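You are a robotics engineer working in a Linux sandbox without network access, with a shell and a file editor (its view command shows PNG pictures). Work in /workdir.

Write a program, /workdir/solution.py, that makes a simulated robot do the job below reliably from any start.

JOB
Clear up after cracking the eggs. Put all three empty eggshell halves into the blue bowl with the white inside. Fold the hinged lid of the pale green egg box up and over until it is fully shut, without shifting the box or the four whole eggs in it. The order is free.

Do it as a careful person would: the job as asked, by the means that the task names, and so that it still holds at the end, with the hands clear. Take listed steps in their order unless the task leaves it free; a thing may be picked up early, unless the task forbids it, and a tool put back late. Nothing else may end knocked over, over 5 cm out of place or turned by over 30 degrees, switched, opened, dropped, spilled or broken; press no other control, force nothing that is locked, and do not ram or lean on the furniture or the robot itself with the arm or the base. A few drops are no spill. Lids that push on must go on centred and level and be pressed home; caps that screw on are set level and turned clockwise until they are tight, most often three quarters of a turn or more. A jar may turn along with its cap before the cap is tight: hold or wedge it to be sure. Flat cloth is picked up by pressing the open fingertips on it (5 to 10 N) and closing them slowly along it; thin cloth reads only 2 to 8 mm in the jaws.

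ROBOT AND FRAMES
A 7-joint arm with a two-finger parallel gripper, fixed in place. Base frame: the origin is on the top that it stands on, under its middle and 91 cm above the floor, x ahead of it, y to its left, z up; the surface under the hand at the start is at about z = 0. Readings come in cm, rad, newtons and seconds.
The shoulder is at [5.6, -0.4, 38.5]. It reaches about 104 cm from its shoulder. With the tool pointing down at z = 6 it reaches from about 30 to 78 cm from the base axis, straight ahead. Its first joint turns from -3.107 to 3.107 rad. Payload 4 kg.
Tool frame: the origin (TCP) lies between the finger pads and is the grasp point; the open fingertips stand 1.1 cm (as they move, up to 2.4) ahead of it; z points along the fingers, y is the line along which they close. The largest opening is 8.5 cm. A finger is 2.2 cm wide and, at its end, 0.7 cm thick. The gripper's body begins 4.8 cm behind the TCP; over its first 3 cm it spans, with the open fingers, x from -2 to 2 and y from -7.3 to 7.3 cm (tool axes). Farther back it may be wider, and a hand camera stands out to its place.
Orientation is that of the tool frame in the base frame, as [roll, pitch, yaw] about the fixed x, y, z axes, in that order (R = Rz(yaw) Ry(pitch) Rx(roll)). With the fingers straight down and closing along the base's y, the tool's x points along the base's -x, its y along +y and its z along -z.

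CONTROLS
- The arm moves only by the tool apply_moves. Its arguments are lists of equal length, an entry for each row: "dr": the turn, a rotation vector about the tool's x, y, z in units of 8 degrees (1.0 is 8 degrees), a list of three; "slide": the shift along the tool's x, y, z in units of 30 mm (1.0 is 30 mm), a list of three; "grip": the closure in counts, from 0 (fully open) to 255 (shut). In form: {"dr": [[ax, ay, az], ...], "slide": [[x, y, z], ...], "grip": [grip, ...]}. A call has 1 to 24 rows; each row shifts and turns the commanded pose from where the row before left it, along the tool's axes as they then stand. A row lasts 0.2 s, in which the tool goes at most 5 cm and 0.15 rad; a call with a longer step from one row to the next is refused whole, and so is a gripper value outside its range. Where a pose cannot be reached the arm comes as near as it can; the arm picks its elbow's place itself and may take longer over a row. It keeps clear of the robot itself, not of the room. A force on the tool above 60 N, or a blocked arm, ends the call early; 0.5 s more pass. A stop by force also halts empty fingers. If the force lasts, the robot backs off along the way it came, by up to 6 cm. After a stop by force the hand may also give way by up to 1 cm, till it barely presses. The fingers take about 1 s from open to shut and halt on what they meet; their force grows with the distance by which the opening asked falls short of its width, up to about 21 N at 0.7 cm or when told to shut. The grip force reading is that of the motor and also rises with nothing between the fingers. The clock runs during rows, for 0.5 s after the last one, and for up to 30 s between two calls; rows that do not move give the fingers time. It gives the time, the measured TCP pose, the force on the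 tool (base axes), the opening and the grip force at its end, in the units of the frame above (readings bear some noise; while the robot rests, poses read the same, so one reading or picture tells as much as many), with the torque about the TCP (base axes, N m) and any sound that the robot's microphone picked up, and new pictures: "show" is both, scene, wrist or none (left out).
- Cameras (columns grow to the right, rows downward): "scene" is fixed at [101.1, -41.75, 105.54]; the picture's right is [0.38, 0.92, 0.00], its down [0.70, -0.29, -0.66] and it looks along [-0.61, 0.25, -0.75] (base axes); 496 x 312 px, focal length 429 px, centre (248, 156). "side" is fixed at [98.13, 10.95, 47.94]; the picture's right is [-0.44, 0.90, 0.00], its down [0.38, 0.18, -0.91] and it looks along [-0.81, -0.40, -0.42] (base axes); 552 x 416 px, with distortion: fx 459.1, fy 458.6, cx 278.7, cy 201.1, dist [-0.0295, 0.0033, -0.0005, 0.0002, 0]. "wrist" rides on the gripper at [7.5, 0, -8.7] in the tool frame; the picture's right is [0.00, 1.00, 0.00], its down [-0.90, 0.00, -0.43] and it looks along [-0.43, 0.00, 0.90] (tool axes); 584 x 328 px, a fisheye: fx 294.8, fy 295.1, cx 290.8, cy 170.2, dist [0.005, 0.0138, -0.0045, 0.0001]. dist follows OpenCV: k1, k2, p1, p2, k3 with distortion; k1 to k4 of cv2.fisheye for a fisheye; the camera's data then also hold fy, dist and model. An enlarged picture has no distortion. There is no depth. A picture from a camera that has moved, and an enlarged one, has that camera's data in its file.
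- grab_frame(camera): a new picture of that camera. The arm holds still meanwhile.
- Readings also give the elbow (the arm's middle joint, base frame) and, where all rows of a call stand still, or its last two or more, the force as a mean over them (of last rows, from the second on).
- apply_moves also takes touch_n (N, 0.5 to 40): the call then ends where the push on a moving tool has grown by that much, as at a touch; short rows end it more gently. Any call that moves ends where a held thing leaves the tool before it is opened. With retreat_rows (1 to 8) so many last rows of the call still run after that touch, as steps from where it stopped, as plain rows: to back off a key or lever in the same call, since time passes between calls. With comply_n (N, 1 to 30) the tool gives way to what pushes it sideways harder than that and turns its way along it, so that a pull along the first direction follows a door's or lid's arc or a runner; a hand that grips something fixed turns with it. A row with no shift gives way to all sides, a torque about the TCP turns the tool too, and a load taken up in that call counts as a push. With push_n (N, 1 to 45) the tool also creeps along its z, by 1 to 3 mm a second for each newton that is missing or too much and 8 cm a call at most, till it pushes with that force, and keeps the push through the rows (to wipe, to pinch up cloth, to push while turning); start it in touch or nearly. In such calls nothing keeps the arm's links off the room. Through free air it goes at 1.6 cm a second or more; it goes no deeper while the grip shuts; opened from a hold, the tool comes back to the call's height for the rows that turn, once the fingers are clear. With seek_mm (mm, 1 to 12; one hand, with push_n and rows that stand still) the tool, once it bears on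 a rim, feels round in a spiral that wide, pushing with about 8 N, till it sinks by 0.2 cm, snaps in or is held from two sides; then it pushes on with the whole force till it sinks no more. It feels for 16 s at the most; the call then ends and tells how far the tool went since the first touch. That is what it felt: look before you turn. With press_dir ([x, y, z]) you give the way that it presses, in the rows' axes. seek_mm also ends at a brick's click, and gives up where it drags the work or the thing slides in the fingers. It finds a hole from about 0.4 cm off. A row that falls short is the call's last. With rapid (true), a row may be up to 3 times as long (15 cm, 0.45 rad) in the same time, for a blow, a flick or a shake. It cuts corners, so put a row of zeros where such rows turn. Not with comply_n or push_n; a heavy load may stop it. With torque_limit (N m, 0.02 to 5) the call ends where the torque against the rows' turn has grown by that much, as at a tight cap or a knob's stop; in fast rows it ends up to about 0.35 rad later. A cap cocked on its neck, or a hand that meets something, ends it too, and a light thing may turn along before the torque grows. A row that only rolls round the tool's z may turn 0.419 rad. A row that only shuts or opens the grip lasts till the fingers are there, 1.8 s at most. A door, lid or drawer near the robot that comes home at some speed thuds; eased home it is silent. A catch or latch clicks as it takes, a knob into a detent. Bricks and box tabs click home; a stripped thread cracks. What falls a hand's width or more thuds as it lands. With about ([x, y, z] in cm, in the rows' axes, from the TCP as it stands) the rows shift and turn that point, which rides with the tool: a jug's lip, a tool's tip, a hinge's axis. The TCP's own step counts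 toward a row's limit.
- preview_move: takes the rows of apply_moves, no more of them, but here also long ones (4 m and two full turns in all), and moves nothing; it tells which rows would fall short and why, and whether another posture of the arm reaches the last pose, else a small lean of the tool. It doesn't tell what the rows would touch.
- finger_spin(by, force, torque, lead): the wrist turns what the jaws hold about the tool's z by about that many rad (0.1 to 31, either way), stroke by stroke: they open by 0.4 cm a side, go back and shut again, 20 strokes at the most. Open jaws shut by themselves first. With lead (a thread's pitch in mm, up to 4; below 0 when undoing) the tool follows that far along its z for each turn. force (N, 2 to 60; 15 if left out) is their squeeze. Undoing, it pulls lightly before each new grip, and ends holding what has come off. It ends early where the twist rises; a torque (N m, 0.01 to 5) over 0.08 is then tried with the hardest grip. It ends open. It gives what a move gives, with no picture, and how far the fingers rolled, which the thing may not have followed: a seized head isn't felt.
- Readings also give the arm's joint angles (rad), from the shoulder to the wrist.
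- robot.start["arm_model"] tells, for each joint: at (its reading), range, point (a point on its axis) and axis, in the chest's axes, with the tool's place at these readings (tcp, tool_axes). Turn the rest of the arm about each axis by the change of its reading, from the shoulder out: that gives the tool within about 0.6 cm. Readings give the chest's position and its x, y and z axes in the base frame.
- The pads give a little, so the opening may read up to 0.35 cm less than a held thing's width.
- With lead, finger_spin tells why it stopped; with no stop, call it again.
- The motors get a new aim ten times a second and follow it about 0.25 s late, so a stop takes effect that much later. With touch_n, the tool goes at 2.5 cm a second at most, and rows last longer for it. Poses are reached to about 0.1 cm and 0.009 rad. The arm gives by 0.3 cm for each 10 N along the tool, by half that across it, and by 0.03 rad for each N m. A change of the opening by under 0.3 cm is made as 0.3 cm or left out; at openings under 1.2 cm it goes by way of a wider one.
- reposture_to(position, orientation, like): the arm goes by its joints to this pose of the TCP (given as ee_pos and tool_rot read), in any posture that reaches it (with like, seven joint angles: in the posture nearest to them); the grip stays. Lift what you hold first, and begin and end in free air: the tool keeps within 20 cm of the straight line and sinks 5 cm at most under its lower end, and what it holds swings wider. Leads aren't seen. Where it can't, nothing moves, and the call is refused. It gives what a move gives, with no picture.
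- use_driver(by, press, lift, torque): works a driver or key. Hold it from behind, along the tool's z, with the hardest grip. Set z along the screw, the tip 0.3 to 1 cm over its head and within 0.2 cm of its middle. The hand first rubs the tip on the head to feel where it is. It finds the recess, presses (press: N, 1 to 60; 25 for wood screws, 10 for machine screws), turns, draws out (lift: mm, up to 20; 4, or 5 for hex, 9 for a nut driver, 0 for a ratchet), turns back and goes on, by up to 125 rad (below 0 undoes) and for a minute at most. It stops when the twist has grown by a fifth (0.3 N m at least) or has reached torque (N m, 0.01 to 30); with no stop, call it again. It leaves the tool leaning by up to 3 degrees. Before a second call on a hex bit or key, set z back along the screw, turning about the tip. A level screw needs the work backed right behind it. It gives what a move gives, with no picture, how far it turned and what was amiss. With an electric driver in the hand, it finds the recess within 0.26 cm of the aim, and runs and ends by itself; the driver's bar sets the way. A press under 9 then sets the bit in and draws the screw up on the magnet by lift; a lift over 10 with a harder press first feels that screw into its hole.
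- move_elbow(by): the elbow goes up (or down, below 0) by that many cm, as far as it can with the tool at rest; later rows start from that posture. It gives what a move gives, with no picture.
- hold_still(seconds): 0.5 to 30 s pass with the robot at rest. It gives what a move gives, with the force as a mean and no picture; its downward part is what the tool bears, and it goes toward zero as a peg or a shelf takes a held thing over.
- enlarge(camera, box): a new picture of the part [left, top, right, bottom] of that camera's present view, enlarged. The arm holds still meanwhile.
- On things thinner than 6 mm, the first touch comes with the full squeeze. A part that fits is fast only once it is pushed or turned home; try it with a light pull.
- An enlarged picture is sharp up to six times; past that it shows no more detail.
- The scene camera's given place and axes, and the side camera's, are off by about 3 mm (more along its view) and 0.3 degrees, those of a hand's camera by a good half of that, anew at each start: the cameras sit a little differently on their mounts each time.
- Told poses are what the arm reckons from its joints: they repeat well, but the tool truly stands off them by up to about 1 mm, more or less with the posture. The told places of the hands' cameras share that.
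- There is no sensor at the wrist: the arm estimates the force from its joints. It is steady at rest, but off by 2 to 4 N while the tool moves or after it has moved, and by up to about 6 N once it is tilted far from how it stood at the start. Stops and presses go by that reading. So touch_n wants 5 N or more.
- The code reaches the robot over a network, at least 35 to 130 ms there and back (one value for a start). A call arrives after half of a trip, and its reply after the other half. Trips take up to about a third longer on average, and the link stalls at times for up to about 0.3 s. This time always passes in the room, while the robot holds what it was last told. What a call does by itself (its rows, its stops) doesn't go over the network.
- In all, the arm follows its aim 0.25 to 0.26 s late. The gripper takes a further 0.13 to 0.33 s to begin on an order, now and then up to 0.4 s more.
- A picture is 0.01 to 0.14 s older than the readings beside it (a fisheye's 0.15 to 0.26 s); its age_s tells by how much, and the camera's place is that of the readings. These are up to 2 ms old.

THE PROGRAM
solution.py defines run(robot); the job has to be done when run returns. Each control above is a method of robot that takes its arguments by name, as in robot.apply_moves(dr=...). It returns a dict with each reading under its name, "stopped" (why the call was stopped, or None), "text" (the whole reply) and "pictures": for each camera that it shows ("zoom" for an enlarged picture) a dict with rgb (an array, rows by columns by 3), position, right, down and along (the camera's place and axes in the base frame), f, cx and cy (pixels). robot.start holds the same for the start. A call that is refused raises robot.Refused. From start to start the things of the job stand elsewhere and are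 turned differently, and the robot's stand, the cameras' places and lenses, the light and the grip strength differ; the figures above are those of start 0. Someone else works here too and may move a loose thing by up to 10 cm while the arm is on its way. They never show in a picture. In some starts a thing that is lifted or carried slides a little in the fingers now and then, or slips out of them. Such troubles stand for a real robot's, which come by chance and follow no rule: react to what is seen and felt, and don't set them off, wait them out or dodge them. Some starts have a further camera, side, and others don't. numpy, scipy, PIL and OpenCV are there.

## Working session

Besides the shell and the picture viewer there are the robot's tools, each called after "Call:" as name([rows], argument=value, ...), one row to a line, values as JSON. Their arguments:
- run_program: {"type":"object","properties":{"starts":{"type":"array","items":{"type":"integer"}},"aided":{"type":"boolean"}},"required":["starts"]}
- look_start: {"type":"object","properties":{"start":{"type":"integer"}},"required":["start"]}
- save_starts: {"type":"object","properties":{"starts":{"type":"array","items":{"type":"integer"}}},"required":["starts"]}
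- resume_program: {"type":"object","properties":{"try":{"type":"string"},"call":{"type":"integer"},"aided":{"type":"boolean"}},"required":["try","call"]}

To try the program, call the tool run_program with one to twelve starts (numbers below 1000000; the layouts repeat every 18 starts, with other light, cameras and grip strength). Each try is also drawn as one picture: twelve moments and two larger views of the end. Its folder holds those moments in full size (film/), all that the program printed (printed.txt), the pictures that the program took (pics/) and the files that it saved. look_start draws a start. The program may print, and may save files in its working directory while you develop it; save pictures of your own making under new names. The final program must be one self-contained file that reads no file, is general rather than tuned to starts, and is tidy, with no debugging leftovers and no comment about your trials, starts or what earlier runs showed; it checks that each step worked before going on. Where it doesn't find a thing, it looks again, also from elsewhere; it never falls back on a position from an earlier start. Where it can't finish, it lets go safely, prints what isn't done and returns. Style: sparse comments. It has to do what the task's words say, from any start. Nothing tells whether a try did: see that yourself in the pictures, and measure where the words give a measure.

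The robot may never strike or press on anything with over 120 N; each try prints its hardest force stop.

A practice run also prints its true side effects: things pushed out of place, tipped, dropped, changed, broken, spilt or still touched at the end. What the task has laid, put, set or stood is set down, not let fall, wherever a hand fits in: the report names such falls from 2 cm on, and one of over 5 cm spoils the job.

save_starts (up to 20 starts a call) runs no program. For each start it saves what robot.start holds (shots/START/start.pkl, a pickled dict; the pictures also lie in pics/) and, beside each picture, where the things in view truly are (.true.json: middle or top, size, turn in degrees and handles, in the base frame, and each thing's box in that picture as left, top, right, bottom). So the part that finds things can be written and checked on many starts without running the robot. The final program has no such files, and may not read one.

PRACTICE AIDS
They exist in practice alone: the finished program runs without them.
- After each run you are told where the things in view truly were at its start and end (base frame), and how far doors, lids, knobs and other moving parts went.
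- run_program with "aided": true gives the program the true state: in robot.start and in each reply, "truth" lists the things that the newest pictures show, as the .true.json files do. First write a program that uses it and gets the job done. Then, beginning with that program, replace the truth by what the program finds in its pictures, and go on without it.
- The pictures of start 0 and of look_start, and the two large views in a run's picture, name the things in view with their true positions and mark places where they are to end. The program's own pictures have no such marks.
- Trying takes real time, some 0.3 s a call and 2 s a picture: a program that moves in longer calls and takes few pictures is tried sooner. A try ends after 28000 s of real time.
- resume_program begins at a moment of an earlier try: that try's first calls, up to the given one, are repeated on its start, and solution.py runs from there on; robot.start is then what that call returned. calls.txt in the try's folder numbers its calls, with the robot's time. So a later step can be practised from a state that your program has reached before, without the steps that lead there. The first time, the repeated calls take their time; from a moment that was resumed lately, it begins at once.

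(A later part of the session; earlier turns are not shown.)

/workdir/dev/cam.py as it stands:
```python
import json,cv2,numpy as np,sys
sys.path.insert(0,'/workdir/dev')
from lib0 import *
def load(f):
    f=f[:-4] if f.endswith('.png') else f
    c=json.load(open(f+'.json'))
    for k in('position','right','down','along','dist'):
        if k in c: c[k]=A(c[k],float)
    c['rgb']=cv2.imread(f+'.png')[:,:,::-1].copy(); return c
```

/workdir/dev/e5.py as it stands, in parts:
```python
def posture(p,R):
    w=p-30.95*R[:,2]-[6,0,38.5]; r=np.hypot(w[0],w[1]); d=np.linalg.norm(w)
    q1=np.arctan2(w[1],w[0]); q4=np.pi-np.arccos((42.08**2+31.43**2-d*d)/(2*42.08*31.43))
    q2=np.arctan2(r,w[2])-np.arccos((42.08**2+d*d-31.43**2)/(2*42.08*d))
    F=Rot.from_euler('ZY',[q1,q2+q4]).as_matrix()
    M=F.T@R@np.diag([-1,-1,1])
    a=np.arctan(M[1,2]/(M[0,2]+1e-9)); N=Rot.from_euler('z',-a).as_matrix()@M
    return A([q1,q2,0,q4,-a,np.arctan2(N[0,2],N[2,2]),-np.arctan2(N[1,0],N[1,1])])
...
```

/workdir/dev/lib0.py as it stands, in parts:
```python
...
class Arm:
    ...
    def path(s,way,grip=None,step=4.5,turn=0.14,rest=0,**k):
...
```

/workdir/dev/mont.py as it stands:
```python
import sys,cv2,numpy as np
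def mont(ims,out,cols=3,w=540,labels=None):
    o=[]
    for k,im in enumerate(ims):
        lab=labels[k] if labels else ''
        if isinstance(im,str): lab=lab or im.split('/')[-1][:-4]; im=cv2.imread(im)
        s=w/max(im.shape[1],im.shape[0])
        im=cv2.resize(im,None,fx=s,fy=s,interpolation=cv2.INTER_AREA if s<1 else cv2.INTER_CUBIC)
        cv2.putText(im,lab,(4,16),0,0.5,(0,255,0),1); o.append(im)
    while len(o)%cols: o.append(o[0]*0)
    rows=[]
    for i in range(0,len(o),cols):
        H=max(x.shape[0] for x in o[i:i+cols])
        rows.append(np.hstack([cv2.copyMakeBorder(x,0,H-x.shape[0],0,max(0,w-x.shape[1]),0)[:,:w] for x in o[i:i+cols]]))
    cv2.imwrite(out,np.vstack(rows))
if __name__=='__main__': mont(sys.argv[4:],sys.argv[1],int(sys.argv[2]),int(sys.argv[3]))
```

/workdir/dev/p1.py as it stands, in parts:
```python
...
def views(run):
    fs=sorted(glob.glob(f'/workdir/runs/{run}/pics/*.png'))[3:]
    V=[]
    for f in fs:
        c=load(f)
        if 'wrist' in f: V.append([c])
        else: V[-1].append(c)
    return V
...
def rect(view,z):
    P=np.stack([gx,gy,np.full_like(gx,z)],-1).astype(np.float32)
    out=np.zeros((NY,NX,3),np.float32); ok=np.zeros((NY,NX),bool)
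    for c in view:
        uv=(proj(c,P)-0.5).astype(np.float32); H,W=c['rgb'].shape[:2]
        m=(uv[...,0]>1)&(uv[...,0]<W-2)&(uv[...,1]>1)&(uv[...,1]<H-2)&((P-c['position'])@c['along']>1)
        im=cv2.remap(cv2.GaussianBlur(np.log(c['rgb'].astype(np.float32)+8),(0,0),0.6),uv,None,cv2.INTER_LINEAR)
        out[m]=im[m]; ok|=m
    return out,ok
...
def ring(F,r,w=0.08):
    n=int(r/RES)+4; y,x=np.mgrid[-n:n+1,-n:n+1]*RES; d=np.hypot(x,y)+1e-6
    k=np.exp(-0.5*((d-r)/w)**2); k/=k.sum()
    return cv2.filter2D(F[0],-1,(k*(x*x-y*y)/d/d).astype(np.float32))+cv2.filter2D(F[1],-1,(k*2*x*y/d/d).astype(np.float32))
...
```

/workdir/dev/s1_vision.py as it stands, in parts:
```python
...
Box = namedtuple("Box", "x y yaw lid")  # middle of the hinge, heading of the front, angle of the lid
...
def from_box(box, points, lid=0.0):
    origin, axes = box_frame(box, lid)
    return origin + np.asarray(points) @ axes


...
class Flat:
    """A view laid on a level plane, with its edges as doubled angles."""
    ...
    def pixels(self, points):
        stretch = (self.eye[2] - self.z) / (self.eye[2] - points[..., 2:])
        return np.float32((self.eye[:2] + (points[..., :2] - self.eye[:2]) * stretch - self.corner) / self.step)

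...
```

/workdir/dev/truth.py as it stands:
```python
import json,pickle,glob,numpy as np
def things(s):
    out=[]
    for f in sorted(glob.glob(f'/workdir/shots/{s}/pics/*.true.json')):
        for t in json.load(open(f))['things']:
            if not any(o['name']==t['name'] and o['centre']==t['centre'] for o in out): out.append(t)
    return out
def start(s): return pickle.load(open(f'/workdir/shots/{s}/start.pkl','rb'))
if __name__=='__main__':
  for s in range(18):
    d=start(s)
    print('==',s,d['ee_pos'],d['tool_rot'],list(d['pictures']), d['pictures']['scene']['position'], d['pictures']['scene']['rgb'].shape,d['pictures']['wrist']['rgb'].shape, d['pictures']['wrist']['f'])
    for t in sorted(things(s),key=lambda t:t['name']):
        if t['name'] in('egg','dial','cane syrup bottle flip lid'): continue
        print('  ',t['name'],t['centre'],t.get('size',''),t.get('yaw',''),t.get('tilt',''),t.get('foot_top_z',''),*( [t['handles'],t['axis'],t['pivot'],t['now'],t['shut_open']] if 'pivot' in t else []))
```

Call:
run_program(starts=[3], aided=true)

```text
start 3: the program ran to its end; ended at 62 s after 31 calls; force stops 0; side effects: none; picture: runs/007_start3/film.png
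truly, at the start (base frame, cm): egg shell middle [43.8, -4.4, 3.7], turned -118.0 degrees; egg bowl middle [15.1, -23.3, 3.4], turned -137.0 degrees; egg shell middle [17.6, 3.5, 1.3], turned 4.0 degrees; egg shell middle [16.1, -5.3, 1.4], turned -83.0 degrees; egg box lid middle [39.8, -24.0, 4.1], turned to 150.0 degrees (shut 0.0, open 150.0); waffle iron lid middle [55.0, 21.5, 19.5], turned to 122.0 degrees (shut 0.0, open 122.0); cutting board middle [51.5, 3.8, 1.1], turned 178.0 degrees; dishcloth middle [49.8, 10.1, 2.8], its own corners [[57.8, 17.1, 2.5], [42.8, 17.8, 2.5], [42.4, 17.2, 3.1], [57.5, 16.9, 3.1]], 53% lying open; egg middle [48.5, -24.0, 3.1], turned -95.0 degrees; egg middle [53.5, -24.0, 3.2], turned -155.0 degrees; egg box middle [51.0, -24.0, 1.7], turned 90.0 degrees; waffle iron plug middle [76.5, -14.7, 6.2], turned 180.0 degrees; egg middle [48.5, -29.1, 3.2], turned 144.0 degrees; waffle iron cord middle [69.3, 7.4, 0.5]; egg middle [53.4, -29.1, 3.1], turned 85.0 degrees
truly, at the end (base frame, cm): egg shell middle [43.8, -4.4, 3.7], turned -118.0 degrees; egg bowl middle [15.4, -23.9, 3.4], turned -137.0 degrees; egg shell middle [17.6, 3.5, 1.3], turned 4.0 degrees; egg shell middle [16.1, -5.3, 1.4], turned -83.0 degrees; egg box lid middle [39.8, -24.0, 4.1], turned to 150.0 degrees (shut 0.0, open 150.0); cane syrup bottle flip lid middle [20.4, -42.0, 17.1], turned to -0.0 degrees (shut 0.0, open 150.0); egg middle [48.5, -24.0, 3.1], turned -95.0 degrees; egg middle [48.5, -29.1, 3.2], turned 144.0 degrees; egg middle [53.5, -24.0, 3.2], turned -155.0 degrees; cane syrup bottle middle [20.5, -42.0, 8.3], turned -100.0 degrees; egg box middle [51.0, -24.0, 1.7], turned 90.0 degrees; measuring jug middle [34.0, -45.0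, 7.3], turned 20.0 degrees; egg middle [53.4, -29.1, 3.1], turned 85.0 degrees; dial middle [52.0, -42.0, 4.8], turned to 0.0 degrees (shut 0.0, open 355.0)
truly, parts that move: egg box lid turns from 0 (shut) to 150 (open) degrees: 150 at the start, 150 to 150 on the way, 150 at the end; waffle iron lid turns from 0 (shut) to 122 (open) degrees: 122 at the start, 122 to 122 on the way, 122 at the end; cane syrup bottle flip lid turns from 0 (shut) to 150 (open) degrees: -0 at the start, -0 to -0 on the way, -0 at the end; dial turns from 0 (shut) to 355 (open) degrees: 0 at the start, 0 to 0 on the way, 0 at the end
  q [0.644, -0.211, 0.644, 2.147, 0.157, 0.855, -0.073]
inplace dt 2.7 err [ 0.01 -0.05 -0.01] 0.29 dq [ 0.06  0.    0.06 -0.    0.02  0.   -0.01] q [-0.14 -0.14  0.    2.13 -0.06  0.85  0.17] None
az22 dt 2.1 err [ 0.04  0.02 -0.03] 0.12 dq [-0.03  0.   -0.02 -0.   -0.01  0.    0.01] q [ 0.38 -0.12  0.    2.09  0.    0.85  0.  ] None
az-6 dt 1.9 err [ 0.05 -0.04 -0.03] 0.41 dq [ 0.02  0.    0.03 -0.   -0.01  0.    0.02] q [-0.1  -0.12  0.    2.09  0.    0.85 -0.  ] None
az-34 dt 2.0 err [ 0.   -0.07  0.06] 0.36 dq [ 0.01 -0.    0.02 -0.   -0.01  0.    0.02] q [-0.59 -0.12  0.    2.09  0.    0.85 -0.  ] None
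az-62 dt 2.1 err [-0.02  0.03  0.  ] 0.25 dq [ 0.02 -0.    0.02  0.    0.   -0.    0.  ] q [-1.08 -0.12  0.    2.09  0.    0.85 -0.  ] None
az-90 dt 1.9 err [-0.03  0.01 -0.03] 0.39 dq [ 0.06 -0.    0.07 -0.   -0.    0.    0.01] q [-1.57 -0.12  0.    2.09  0.    0.85 -0.  ] None
grip 250 0.11 0.1 [0.5, 1.6, 0.4] None
over dt 1.7 err [0.05 0.01 0.02] 0.18 dq [ 0.03 -0.    0.04  0.   -0.01  0.    0.01] q [-1.2   0.12  0.    2.33 -0.    0.69 -0.  ] None
  q [-1.206, 0.634, -0.002, 2.503, -0.068, 0.007, 0.075]
  q [-1.218, 0.792, -0.016, 2.501, -0.065, -0.15, 0.073]
  q [-1.222, 0.902, -0.021, 2.491, -0.059, -0.25, 0.07]
r 1.1 tip z 0.81
  q [-1.218, 0.824, -0.017, 2.503, -0.061, -0.183, 0.068]
  q [-1.215, 0.784, -0.009, 2.438, -0.061, -0.079, 0.07]
  q [-1.215, 0.887, -0.014, 2.428, -0.059, -0.173, 0.066]
r 3.1 tip z 0.81
  q [-1.211, 0.813, -0.01, 2.44, -0.061, -0.11, 0.065]
  q [-1.21, 0.782, -0.005, 2.414, -0.059, -0.052, 0.066]
  q [-1.215, 0.859, -0.012, 2.409, -0.058, -0.124, 0.065]
r 3.9 tip z 1.48
  q [-1.211, 0.789, -0.007, 2.417, -0.058, -0.063, 0.065]
  q [-1.201, 0.674, 0.005, 2.393, -0.058, 0.077, 0.065]
  q [-1.211, 0.834, -0.009, 2.389, -0.056, -0.08, 0.063]
r 4.6 tip z 2.06
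  q [-1.208, 0.764, -0.003, 2.395, -0.056, -0.016, 0.063]
  q [-1.199, 0.679, 0.005, 2.374, -0.056, 0.091, 0.063]
  q [-1.21, 0.819, -0.005, 2.37, -0.056, -0.044, 0.063]
r 5.300000000000001 tip z 2.47
  q [-1.203, 0.749, 0.0, 2.374, -0.058, 0.017, 0.061]
  q [-1.199, 0.679, 0.007, 2.347, -0.054, 0.117, 0.063]
  q [-1.213, 0.873, -0.007, 2.339, -0.052, -0.066, 0.063]
r 6.1 tip z 0.83
  q [-1.208, 0.806, -0.002, 2.346, -0.054, -0.009, 0.061]
  q [-1.155, 0.195, 0.056, 2.389, -0.024, 0.553, 0.033]
[[15.4, -23.9, 3.4]]
back dt 2.2 err [0.02 0.05 0.04] 0.3 dq [-0.01 -0.    0.    0.   -0.01 -0.    0.01] q [-0.59 -0.12  0.    2.09  0.    0.85 -0.  ] None
```

```bash
cd /workdir
python3 - <<'E'
import sys; sys.path.insert(0,'dev')
import truth, numpy as np
for s in range(18,36):
    d=truth.start(s); p=d['ee_pos']
    print(s,p,round(np.hypot(p[0]-6,p[1])),round(np.degrees(np.arctan2(p[1],p[0]-6))),d['tool_rot'],d['joint angles'])
E
ls runs/003_start4/pics/*.png | xargs -n1 basename | tr '\n' ' '; python3 dev/mont.py dev/v.png 5 340 $(ls runs/003_start4/pics/*.png | tail -n +4)
```

```text
18 [13.21, -35.25, 37.65] 36 -78 [-3.14, 0.002, 3.14] [-1.321, 0.157, 0.061, 1.785, -0.01, 1.197, -1.758]
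19 [34.32, -39.54, 37.15] 49 -54 [-3.141, 0.0, 3.14] [-0.658, 0.468, 0.466, 1.4, -0.209, 1.323, -2.009]
20 [54.0, -6.0, 33.13] 48 -7 [-3.141, 0.0, 3.14] [0.417, 0.583, 0.897, 1.504, -0.466, 1.281, -2.608]
21 [55.64, -12.19, 33.35] 51 -14 [3.141, 0.002, 3.141] [0.232, 0.627, 0.836, 1.396, -0.466, 1.321, -2.52]
22 [30.73, -34.21, 34.99] 42 -54 [3.14, 0.0, 3.141] [-0.883, 0.321, 0.089, 1.656, -0.031, 1.166, -2.162]
23 [50.95, -18.88, 34.83] 49 -23 [3.141, 0.0, 3.14] [0.024, 0.522, 0.688, 1.45, -0.335, 1.288, -2.452]
24 [37.03, -23.7, 31.78] 39 -37 [3.142, 0.0, -3.141] [-0.41, 0.291, 0.316, 1.827, -0.103, 1.038, -2.375]
25 [37.44, -26.74, 34.73] 41 -40 [3.142, 0.0, 3.142] [-0.557, 0.304, 0.199, 1.695, -0.065, 1.15, -2.368]
26 [48.78, -14.31, 35.8] 45 -18 [-3.14, 0.0, -3.141] [0.183, 0.438, 0.757, 1.562, -0.311, 1.264, -2.522]
27 [24.79, -38.73, 32.57] 43 -64 [3.141, 0.0, 3.142] [-1.068, 0.363, 0.073, 1.679, -0.03, 1.1, -1.991]
28 [9.0, -47.06, 33.26] 47 -86 [3.141, 0.002, 3.14] [-1.464, 0.445, 0.07, 1.525, -0.033, 1.171, -1.602]
29 [23.11, -49.69, 28.28] 53 -71 [3.142, 0.0, -3.141] [-1.201, 0.613, 0.068, 1.408, -0.044, 1.122, -1.868]
30 [45.51, 6.47, 38.94] 40 9 [3.14, 0.0, 3.138] [-0.394, 0.325, -0.747, 1.616, 0.227, 1.288, 2.749]
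31 [21.35, -40.72, 34.07] 44 -69 [3.142, 0.0, 3.14] [-1.152, 0.358, 0.084, 1.634, -0.033, 1.15, -1.899]
32 [53.52, -5.03, 37.74] 48 -6 [3.141, 0.0, 3.14] [0.382, 0.496, 0.791, 1.424, -0.353, 1.367, -2.724]
33 [50.45, -2.37, 38.2] 45 -3 [3.14, 0.0, -3.14] [-0.782, 0.702, -1.349, 1.48, 0.682, 1.499, 2.583]
34 [34.17, -34.43, 28.26] 44 -51 [-3.141, 0.0, 3.14] [-0.834, 0.445, 0.075, 1.707, -0.038, 0.991, -2.22]
35 [50.79, 19.36, 33.8] 49 23 [-3.141, 0.002, 3.14] [-0.01, 0.574, -0.696, 1.436, 0.375, 1.262, 2.423]
000_scene.png 000_side.png 000_wrist.png 003_zoom.png 004_zoom.png 005_zoom.png 006_zoom.png 007_zoom.png 008_scene.png 008_wrist.png 009_zoom.png 010_scene.png 010_wrist.png 011_wrist.png 012_zoom.png 013_wrist.png 014_wrist.png 015_zoom.png 020_zoom.png 025_zoom.png 028_wrist.png 029_zoom.png 038_zoom.png 039_wrist.png 040_zoom.png 041_wrist.png 043_zoom.png 044_wrist.png 045_wrist.png 047_wrist.png 048_wrist.png 049_zoom.png 
```

View /workdir/dev/v.png

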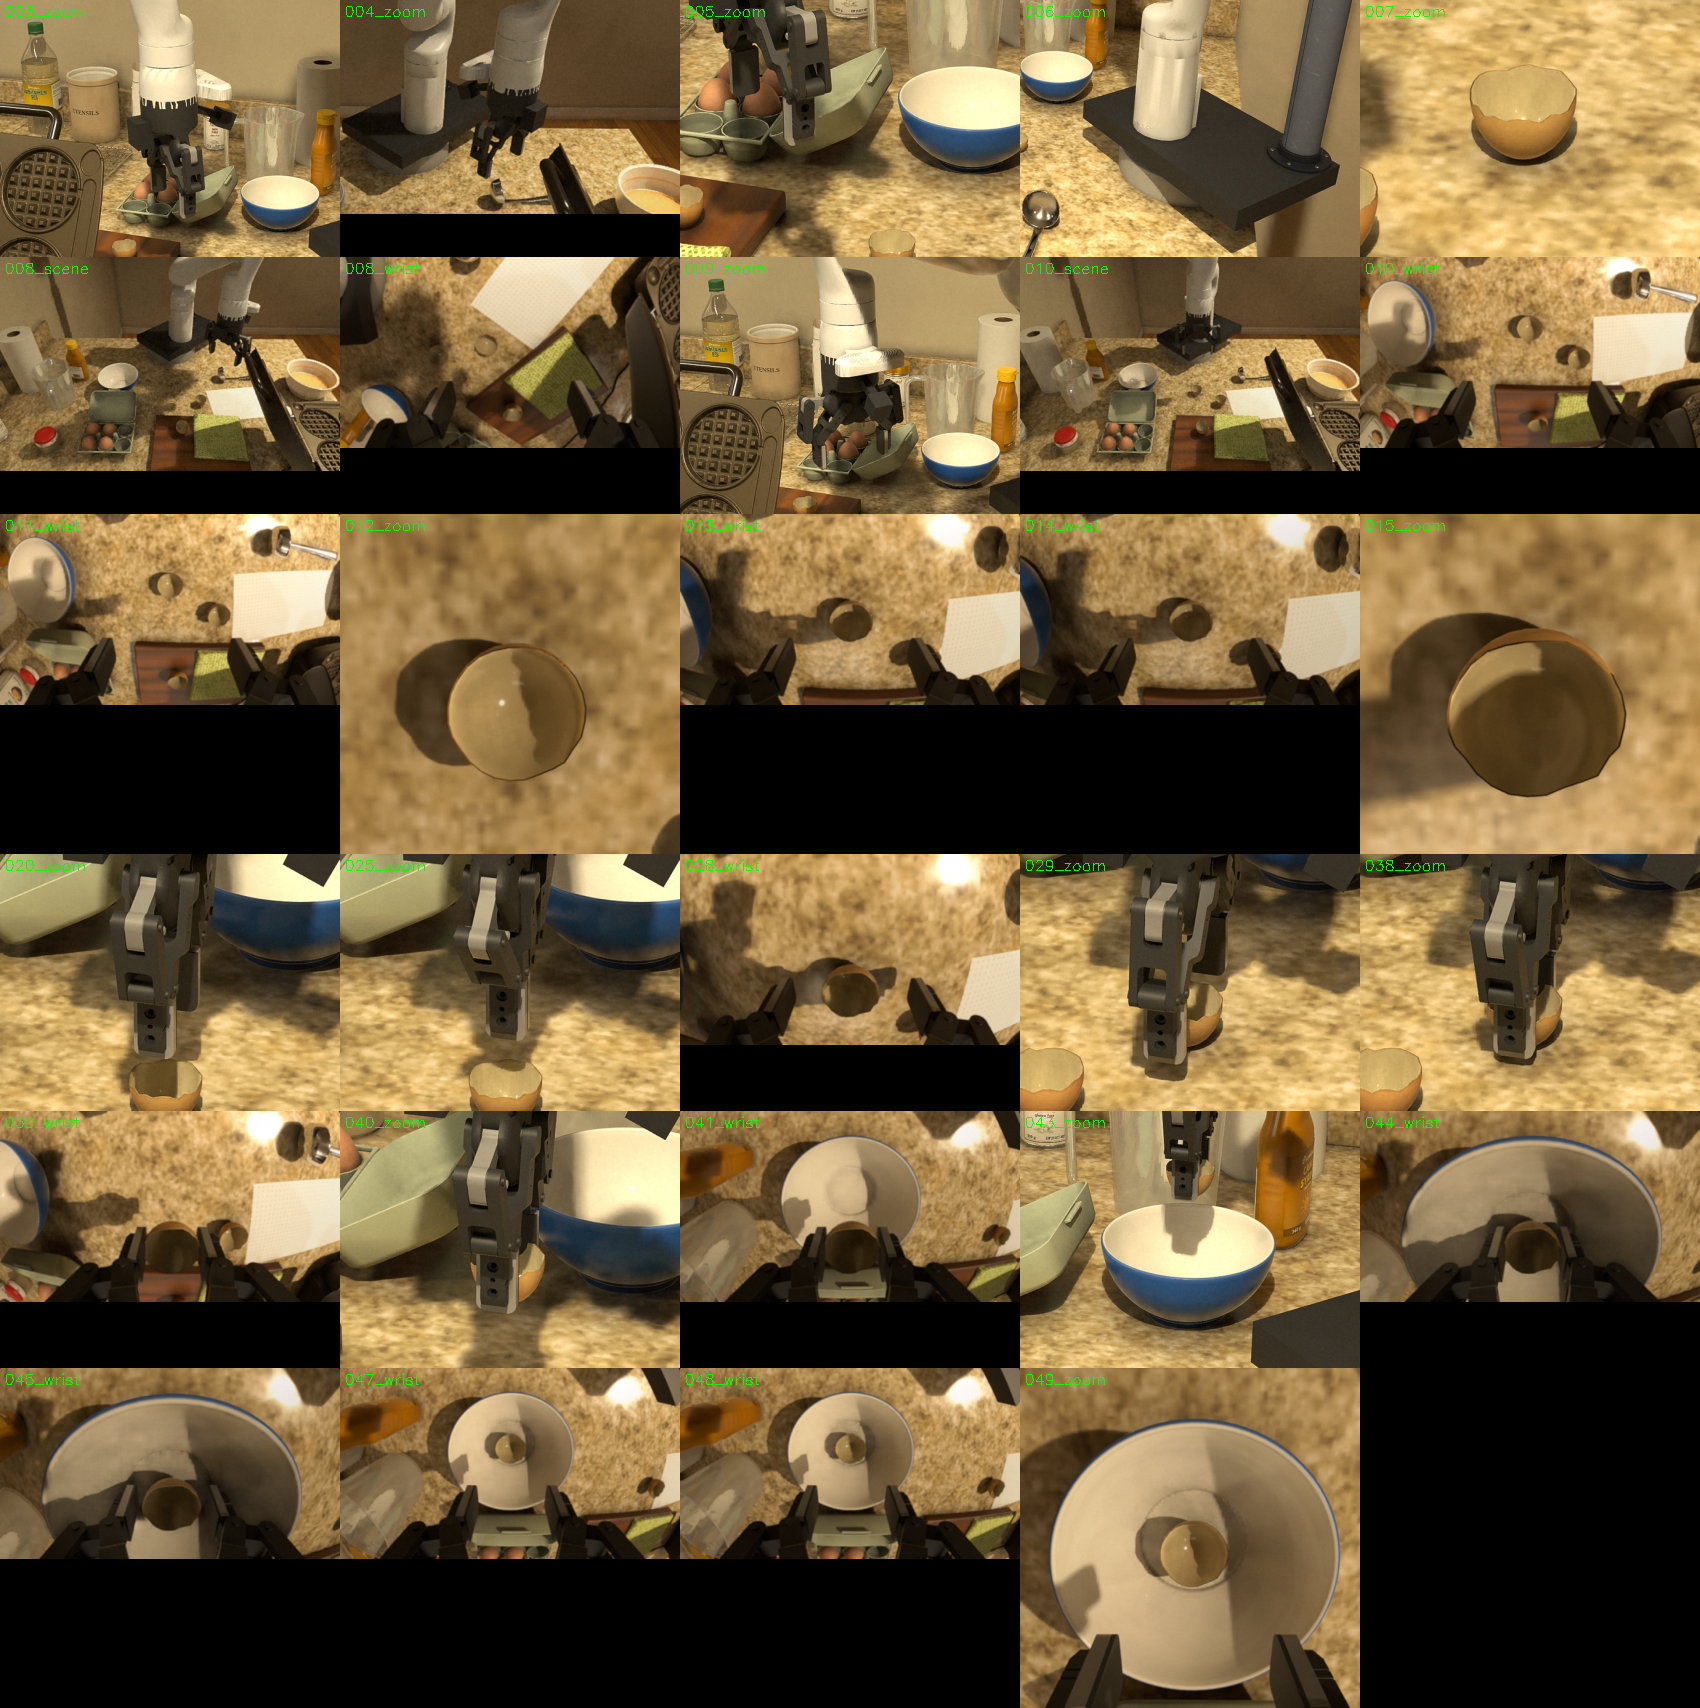

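```bash
cd /workdir && cat > dev/t2.py <<'E'
import sys; sys.path.insert(0,'/workdir/dev')
from p1 import views; import truth
from mont import mont
from s1_vision import *
out=[]
def rr(u0,u1,h,r,n):
    pts=[]
    for (cu,cy,a) in ((u1-r,h-r,0),(u0+r,h-r,90),(u0+r,r-h,180),(u1-r,r-h,270)):
        pts+= [[cu+r*np.cos(np.radians(a+t)),cy+r*np.sin(np.radians(a+t)),n] for t in range(0,91,15)]
    return np.array(pts)
for s in (0,9):
    V=views(f'005_start{s}'); T=truth.things(s)
    L=[t for t in T if t['name']=='egg box lid'][0]; b=Box(*L['pivot'][:2],np.degrees(np.arctan2(-L['axis'][1],-L['axis'][0]))-90,150)
    F=[Flat(v,(b.x,b.y),14,0.05,3.4) for v in V]
    for f in F[1:4]:
        im=np.clip(np.exp(f.colour)*1.3,0,255).astype(np.uint8)[...,::-1].copy()
        for P,c in ((from_box(b,rr(0,10.6,7.8,2,-0.1)),(0,0,255)),(from_box(b,rr(0.1,10.4,7.65,2,0),150),(255,0,0))):
            for u,v in f.pixels(P): cv2.circle(im,(int(u),int(v)),2,c,-1)
        out.append(im)
    m=np.linalg.norm(np.mean([Flat(v,(b.x,b.y),14,0.15,3.4).edges for v in V],0),axis=-1)
    out.append(np.dstack([np.uint8(m*255)]*3))
mont(out,'/workdir/dev/v.png',4,440)
E
python3 dev/t2.py
```

```text
(no output)
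```

View /workdir/dev/v.png

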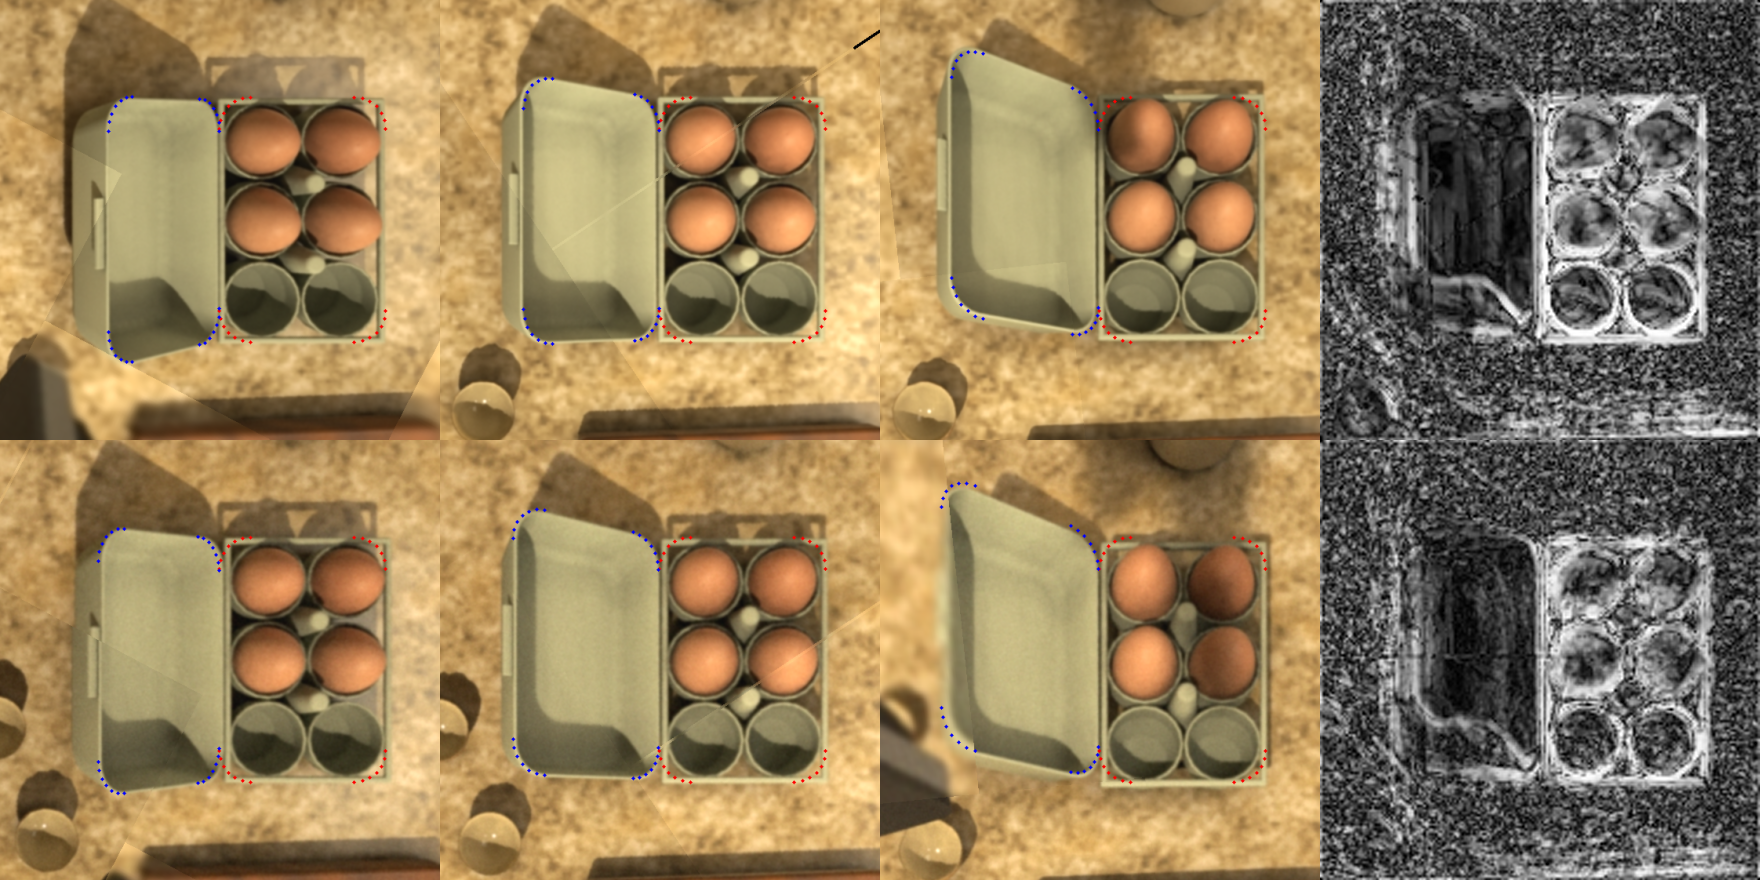

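```bash
cd /workdir && cat > dev/s1_vision.py <<'E'
"""Shuts the egg box and puts three eggshell halves into the blue bowl. Lengths in cm, angles in degrees."""
from collections import namedtuple
from itertools import product

import cv2
import numpy as np
from scipy.spatial.transform import Rotation

UP = np.array([0.0, 0.0, 1.0])

SHELLS, SHELL_R, SHELL_H = 3, 2.0, 2.5
BOWL_R, BOWL_H, BOWL_FLOOR = 7.4, 6.7, 0.8
BOWL_WALL = np.array([[0, 0.65], [3.3, 0.65], [5.25, 2.5], [6.6, 4.5], [7.3, 6.6]])
BOX_DEPTH, BOX_HALF, HINGE_Z, LID_H, LID_TAPER, LID_OPEN = 10.4, 7.65, 3.5, 3.4, 0.9, 150.0
CUP_R, CUPS = 2.3, np.array(list(product((2.75, 7.75), (-5.05, 0, 5.05), (-0.1,))))

Box = namedtuple("Box", "x y yaw lid")  # middle of the hinge, heading of the front, angle of the lid


def heading(angle):
    a = np.radians(angle)
    return np.stack([np.cos(a), np.sin(a), 0 * a], -1)


def span(half, step):
    n = round(half / step)
    return np.arange(-n, n + 1) * step


def lattice(centre, half, step, z):
    x, y = np.meshgrid(centre[0] + span(half, step), centre[1] + span(half, step))
    return np.stack([x, y, np.full_like(x, z)], -1).astype(np.float32)


def apart(a, b):
    return np.linalg.norm(np.asarray(a)[..., :2] - np.asarray(b)[..., :2], axis=-1)


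def circle(radius):
    return radius * heading(np.arange(0, 360, 7.5))


def box_frame(box, lid):
    """Origin and axes (rows: away from the hinge, along it, up) of the tray, or of the lid at an angle."""
    front, c, s = heading(box.yaw), np.cos(np.radians(lid)), np.sin(np.radians(lid))
    return np.array([box.x, box.y, HINGE_Z]), np.array([c * front + s * UP, np.cross(UP, front), c * UP - s * front])


def from_box(box, points, lid=0.0):
    origin, axes = box_frame(box, lid)
    return origin + np.asarray(points) @ axes


def to_box(box, points, lid=0.0):
    origin, axes = box_frame(box, lid)
    return (points - origin) @ axes.T


def lid_outline(height):
    """The lid's rounded outline at a height over its rim."""
    around = circle(1.0) @ Rotation.from_euler("z", 3, degrees=True).as_matrix()
    half = np.array([BOX_DEPTH / 2, BOX_HALF, 0]) - LID_TAPER * height / LID_H
    return half * around / ((around ** 8).sum(-1, keepdims=True)) ** (1 / 8) + [BOX_DEPTH / 2, 0, height]


# ---- Seeing. A view is a list of pictures from one place, the finest last.

def project(picture, points):
    d = np.float32(points) - np.float32(picture["position"])
    x, y, z = (d @ np.float32(picture[axis]) for axis in ("right", "down", "along"))
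    if picture.get("model") == "fisheye":
        r = np.hypot(x, y) + 1e-6
        t = np.arctan2(r, z)
        scale = t * np.polyval(np.float32([*picture["dist"][::-1], 1]), t * t) / r
    else:
        scale = 1 / np.maximum(z, 1e-3)
    return np.stack([picture["f"] * x * scale + picture["cx"],
                     picture.get("fy", picture["f"]) * y * scale + picture["cy"]], -1).astype(np.float32)


def sample(view, points, step):
    """Log colours at a sheet of points that lie a step apart, and which of them are in view."""
    colour, seen = np.zeros(points.shape, np.float32), np.zeros(points.shape[:2], bool)
    for picture in view:
        pixels = project(picture, points) - 0.5
        height, width = picture["rgb"].shape[:2]
        inside = cv2.inRange(pixels, (2, 2), (width - 3, height - 3)) > 0
        if inside.any():
            blur = max(0.6, 0.35 * step * picture["f"] / (picture["position"][2] - points[0, 0, 2]))
            image = cv2.GaussianBlur(np.log(picture["rgb"].astype(np.float32) + 8), (0, 0), float(blur))
            colour[inside] = cv2.remap(image, pixels, None, cv2.INTER_LINEAR)[inside]
            seen |= inside
    return colour, seen


def tint(colour):
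    """Redness and yellowness, whatever the brightness."""
    return colour[..., :2] - colour[..., 1:]


def smooth(image, sigma):
    return cv2.GaussianBlur(image, (0, 0), sigma)


class Flat:
    """A view laid on a level plane, with its edges as doubled angles."""

    def __init__(self, view, centre, half, step, z):
        points = lattice(centre, half, step, z)
        self.eye, self.corner, self.step, self.z = np.float32(view[0]["position"]), points[0, 0, :2], step, z
        self.colour, self.seen = sample(view, points, step)
        dx, dy = (cv2.Sobel(self.colour, -1, i, 1 - i) / 8 for i in (1, 0))
        edges = np.stack([(dx * dx - dy * dy).mean(-1), (2 * dx * dy).mean(-1)], -1)
        edges /= np.linalg.norm(edges, axis=-1, keepdims=True) + 0.025 ** 2
        self.edges = smooth(edges * cv2.erode(self.seen.astype(np.uint8), np.ones((3, 3)))[..., None], 0.6)

    def pixels(self, points):
        stretch = (self.eye[2] - self.z) / (self.eye[2] - points[..., 2:])
        return np.float32((self.eye[:2] + (points[..., :2] - self.eye[:2]) * stretch - self.corner) / self.step)

    def read(self, image, points):
        pixels = self.pixels(points).reshape(-1, points.shape[-2], 2)
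        values = cv2.remap(np.asarray(image, np.float32), pixels, None, cv2.INTER_LINEAR)
        return values.reshape(points.shape[:-1] + image.shape[2:])

    def tints(self, points):
        return tint(self.read(self.colour, points))

    def follows(self, curves):
        """How well the edges follow closed curves, 1 at best."""
        pixels = self.pixels(curves)
        dx, dy = np.moveaxis(np.roll(pixels, 1, -2) - np.roll(pixels, -1, -2), -1, 0)
        edges = self.read(self.edges, curves)
        return ((edges[..., 0] * (dy * dy - dx * dx) - edges[..., 1] * 2 * dx * dy) / (dx * dx + dy * dy + 1e-6)).mean(-1)

    def rings(self, radius):
        """The same for a circle about every point of the plane."""
        x, y = np.meshgrid(*[span(radius + 2 * self.step, self.step)] * 2)
        band, angle = np.exp(-2 * ((np.hypot(x, y) - radius) / self.step) ** 2), 2 * np.arctan2(y, x)
        return sum(cv2.filter2D(self.edges[..., i], -1, np.float32(band * wave(angle) / band.sum()),
                                borderType=cv2.BORDER_CONSTANT) for i, wave in enumerate((np.cos, np.sin)))


def best_views(scores, count=3):
    return np.sort(scores, 0)[-count:].mean(0)


def climb(score, guess, reach, count):
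    """The arguments within reach of a guess that score highest, by ever finer grids."""
    offsets = np.array(list(product(*[np.linspace(-r, r, count if r else 1) for r in reach])))
    for shrink in (1, 0.4, 0.15):
        trials = guess + shrink * offsets
        guess = trials[np.argmax(score(trials))]
    return guess


Ring = namedtuple("Ring", "middle score flats")


def find_rings(views, flats, radius, heights, centre, half, count):
    """The best level circles that the views agree on, each with the flats that show it best."""
    step = flats[0].step
    votes = [cv2.dilate(flat.rings(radius), np.ones((3, 3))) for flat in flats]
    points = lattice(centre, half, 2 * step, 0)
    scores = np.array([best_views([f.read(v, points + np.float32(z * UP)) for f, v in zip(flats, votes)]) for z in heights])
    levels, scores = scores.argmax(0), scores.max(0)
    rings = []
    for _ in range(count):
        peak = np.unravel_index(scores.argmax(), scores.shape)
        guess = points[peak] + heights[levels[peak]] * UP
        scores[apart(points, guess) < 3] = -1
        near = [Flat(view, guess, radius + 1.5, 0.07, guess[2]) for view in views]
        middle = climb(lambda trials: sum(f.follows(trials[:, None] + circle(radius)) for f in near),
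                       guess, (4 * step, 4 * step, 1.0 * (len(heights) > 1)), 9)
        fits = [f.follows(middle + circle(radius)) for f in near]
        rings.append(Ring(middle, best_views(fits), [near[i] for i in np.argsort(fits)[-3:]]))
    return sorted(rings, key=lambda ring: -ring.score)


def ring_tints(ring, radii):
    """Tints about a ring's middle: views by radii by angles."""
    return np.array([flat.tints(ring.middle + np.array([circle(r) for r in radii])) for flat in ring.flats])


def middle_tint(tints):
    return np.median(np.reshape(tints, (-1, 2)), 0)


class Counter:
    """Where the counter is bare, which is where its grain matches between views, and its tint there."""
    STEP = 0.2

    def __init__(self, views, centre, half):
        flats = [Flat(view, centre, half, self.STEP, 0.0) for view in views]
        self.points, self.bare, tints = lattice(centre, half, self.STEP, 0), np.zeros(flats[0].seen.shape, np.uint8), []
        for pair in zip(flats, flats[1:]):
            way = (pair[1].eye - pair[0].eye)[1::-1] / apart(pair[1].eye, pair[0].eye)
            a, b = (np.clip(np.dstack(np.gradient(smooth(f.colour.mean(-1), 0.8))) @ way, -0.04, 0.04) for f in pair)
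            match = 2 * smooth(a * b, 3) / (smooth(a * a + b * b, 3) + 0.006 ** 2)
            match = cv2.morphologyEx(np.uint8((match > 0.6) & pair[0].seen & pair[1].seen), cv2.MORPH_OPEN, np.ones((9, 9)))
            self.bare |= match
            tints.append(tint(pair[0].colour[match > 0]))
        self.tint = middle_tint(np.vstack(tints))


def box_curves(box):
    lid = [from_box(box, lid_outline(0), box.lid)]
    if box.lid > 90:
        return np.array(3 * lid + [from_box(box, cup + circle(CUP_R)) for cup in CUPS])
    return np.array(lid + [from_box(box, lid_outline(LID_H), box.lid)])


def fit_box(views, box):
    """The box near a guess, and how well it fits."""
    flats = [Flat(view, (box.x, box.y), 17, 0.12, HINGE_Z) for view in views]

    def fits(trials):
        curves = np.array([box_curves(Box(*trial, box.lid)) for trial in trials])
        return best_views([flat.follows(curves).mean(-1) for flat in flats])

    pose = climb(fits, np.array(box[:3]), (0.6, 0.6, 4), 7)
    return Box(*pose, box.lid), fits([pose])[0]


def find_open_box(views, flats, centre, half):
    """By the pattern of its six cups; the lid tells its back from its front."""
    step, offsets = 0.2, CUPS - CUPS.mean(0)
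    points = lattice(centre, half, step, HINGE_Z)
    votes = best_views([f.read(cv2.dilate(f.rings(CUP_R), np.ones((5, 5))), points) for f in flats])
    guesses = []
    for yaw in range(0, 180, 3):
        shifts = np.round(from_box(Box(0, 0, yaw, 0), offsets) / step).astype(int)
        total = sum(np.roll(votes, (-dy, -dx), (0, 1)) for dx, dy, _ in shifts)
        guesses.append((total.max(), yaw, points.reshape(-1, 3)[total.argmax()]))
    _, yaw, middle = max(guesses, key=lambda guess: guess[0])
    boxes = [Box(*(middle - CUPS[:, 0].mean() * heading(front))[:2], front, LID_OPEN) for front in (yaw, yaw - 180)]
    return max((fit_box(views, box) for box in boxes), key=lambda fit: fit[1])
E
cat > dev/t1.py <<'E'
import sys,glob,time; sys.path.insert(0,'/workdir/dev')
from p1 import views; import truth
from mont import mont
from s1_vision import *
np.set_printoptions(precision=2,suppress=True,linewidth=200)
out=[]
for s in (0,1,7,9,15,35):
    V=views(f'005_start{s}'); T=truth.things(s); t=time.time(); c=(24,-18)
    C=Counter(V,c,48); t1=time.time()
    F=[Flat(v,c,48,0.1,3.6) for v in V]; t2=time.time()
    sh=[t for t in T if t['name']=='egg shell']; bw=[t['centre'] for t in T if t['name']=='egg bowl'][0]
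    L=[t for t in T if t['name']=='egg box lid'][0]; b=Box(*L['pivot'][:2],np.degrees(np.arctan2(-L['axis'][1],-L['axis'][0]))-90,150)
    bx,sc=find_open_box(V,F,c,46); t3=time.time()
    print('==',s,C.tint,'box',np.array(bx)-b,round(sc,2))
    for r in find_rings(V,F,2.0,[1.4,2.4,3.4,4.4,5.4],c,46,14):
        p=r.middle; q=to_box(b,p); ti=middle_tint(ring_tints(r,[.5,1,1.4]))-C.tint
        if -10<q[0]<11 and abs(q[1])<8: continue
        k=min(sh,key=lambda t:apart(t['centre'],p))
        if apart(k['centre'],p)<1: print('  shell',p-[*k['centre'][:2],k['foot_top_z'][1]],round(r.score,2),ti)
        elif r.score>0.25: print('  other',p,round(r.score,2),ti)
    t4=time.time()
    F=[Flat(v,c,48,0.15,6.7) for v in V]
    for r in find_rings(V,F,7.4,[6.7],c,46,2):
        ti=ring_tints(r,np.arange(7.1,7.9,0.1))-C.tint
        print('  bowl',r.middle-bw,round(r.score,2),middle_tint(ring_tints(r,[5,6]))-C.tint,'rim',np.percentile(ti.sum(-1).min(1),[10,30]))
    print('  t',np.diff([t,t1,t2,t3,t4,time.time()]))
    out.append(np.dstack([C.bare*255]*3)[::-1].copy())
mont(out,'/workdir/dev/v.png',3,480)
E
python3 dev/t1.py
```

```text
== 0 [0.22 0.49] box [-0.1  -0.08  0.2   0.  ] 0.79
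  shell [-0.14 -0.2   0.31] 0.84 [-0.01  0.  ]
  shell [-0.12 -0.1   0.41] 0.81 [0.01 0.06]
  shell [-0.25 -0.07  0.29] 0.5 [-0.03 -0.02]
  other [ 52.95 -41.91   5.36] 0.42 [ 1.01 -0.16]
  other [ 20.79 -40.39   1.15] 0.36 [0.27 1.14]
  other [ 21.42 -53.99   4.38] 0.33 [0.02 0.  ]
  other [66.27 25.71  1.34] 0.28 [-0.05 -0.1 ]
  bowl [-0.21  0.02  3.3 ] 0.78 [-0.08 -0.19] rim [-0.76 -0.64]
  bowl [27.67 33.43  3.3 ] 0.27 [-0.15  0.21] rim [-0.13 -0.06]
  t [0.36 0.98 1.46 1.55 0.89]
== 1 [0.25 0.52] box [-0.03 -0.35  0.    0.  ] 0.77
  shell [ 0.27 -0.33 -0.15] 0.82 [-0.02 -0.  ]
  shell [-0.04 -0.17 -0.15] 0.77 [0.03 0.11]
  shell [-0.13 -0.26 -0.1 ] 0.77 [0.02 0.09]
  other [ 52.31 -47.73   5.9 ] 0.41 [ 0.98 -0.07]
  other [ 20.5  -45.9    1.99] 0.37 [0.26 1.03]
  other [58.33 23.24  5.34] 0.3 [0.05 0.08]
  other [57.61 17.51  2.86] 0.29 [-0.01 -0.05]
  other [ 54.05 -50.28   1.89] 0.29 [ 1.03 -0.07]
  bowl [-0.04 -0.44  3.3 ] 0.83 [-0.1  -0.22] rim [-0.84 -0.66]
  bowl [21.84  2.7   3.3 ] 0.22 [-0.16 -0.13] rim [-0.33 -0.31]
  t [0.3  0.93 1.53 1.43 0.79]
== 7 [0.15 0.44] box [-0.04  0.16 -0.33  0.  ] 0.69
  shell [ 0.1  -0.29 -0.71] 0.7 [-0.01  0.01]
  shell [-0.04 -0.08 -0.35] 0.66 [0.01 0.04]
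  shell [-0.    0.04 -0.26] 0.53 [0.   0.01]
  other [56.29 -5.7   6.55] 0.44 [ 0.01 -0.02]
  other [25.16 -2.3   1.5 ] 0.35 [-0.02 -0.12]
  other [39.43 11.55  2.23] 0.33 [-0.01 -0.08]
  other [ 33.52 -22.89   0.57] 0.32 [0.01 0.01]
  other [ 47.55 -16.53   5.  ] 0.26 [-0.02 -0.02]
  bowl [0.08 0.06 3.3 ] 0.6 [-0.08 -0.21] rim [-0.77 -0.54]
  bowl [52.01 47.74  3.3 ] 0.51 [0.15 0.29] rim [-0.32 -0.22]
  t [0.31 0.89 1.49 1.41 0.71]
== 9 [0.23 0.48] box [0.14 0.11 0.2  0.  ] 0.74
  shell [ 0.12  0.21 -0.21] 0.81 [-0.    0.03]
  shell [ 0.07  0.17 -0.26] 0.66 [-0.01  0.02]
  shell [-0.02 -0.02  0.39] 0.56 [-0.01  0.01]
  other [50.05 -9.65  2.25] 0.5 [ 0.   -0.01]
  other [ 15.94 -45.09   0.4 ] 0.33 [0.26 0.76]
  other [ 48.78 -48.16   3.9 ] 0.32 [ 1.12 -0.1 ]
  other [41.8  -0.53  2.75] 0.31 [-0.17  0.17]
  other [ 46.23 -46.45   5.26] 0.31 [ 1.01 -0.08]
  bowl [0.06 0.05 3.3 ] 0.8 [-0.07 -0.18] rim [-0.7  -0.51]
  bowl [ 12.96 -34.24   3.3 ] 0.25 [-0.06 -0.15] rim [-0.3  -0.26]
  t [0.29 0.88 1.49 1.38 0.7 ]
== 15 [0.18 0.47] box [ 0.17 -0.23  0.2   0.  ] 0.8
  shell [ 0.06 -0.29 -0.01] 0.86 [0.02 0.08]
  shell [ 0.16 -0.15  0.06] 0.84 [-0.03 -0.01]
  shell [ 0.2  -0.18  0.15] 0.72 [0.01 0.05]
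  other [ 49.49 -11.2    2.19] 0.5 [ 0.   -0.03]
  other [ 47.3  -47.6    6.24] 0.39 [ 1.01 -0.07]
  other [40.88 -0.88  2.76] 0.33 [-0.17  0.13]
  other [ 18.41 -31.88   1.  ] 0.33 [-0.11 -0.24]
  other [ 16.1  -45.54   2.26] 0.32 [0.26 1.06]
  bowl [ 0.04 -0.27  3.3 ] 0.83 [-0.08 -0.2 ] rim [-0.7  -0.58]
  bowl [21.98  2.94  3.3 ] 0.24 [-0.15 -0.15] rim [-0.34 -0.33]
  t [0.29 0.85 1.48 1.41 0.75]
== 35 [0.21 0.48] box [ 0.3  -0.4  -0.33  0.  ] 0.78
  shell [ 0.16 -0.16 -0.16] 0.79 [0.02 0.05]
  shell [ 0.39 -0.19 -0.09] 0.73 [0.01 0.05]
  shell [ 0.35 -0.32 -0.05] 0.59 [-0.03 -0.01]
  other [ 52.82 -43.08   5.9 ] 0.38 [ 1.09 -0.14]
  other [ 22.13 -55.37   2.81] 0.35 [0.03 0.  ]
  other [ 20.95 -40.78   0.24] 0.31 [0.26 0.87]
  other [45.72 -8.16  2.21] 0.3 [0.27 0.08]
  other [ 52.05 -46.6    1.11] 0.28 [ 1.11 -0.06]
  bowl [ 0.16 -0.34  3.3 ] 0.76 [-0.07 -0.18] rim [-0.67 -0.53]
  bowl [ 18.69 -26.5    3.3 ] 0.21 [-0.05 -0.13] rim [-0.32 -0.27]
  t [0.3  0.9  1.61 1.49 0.8 ]
```

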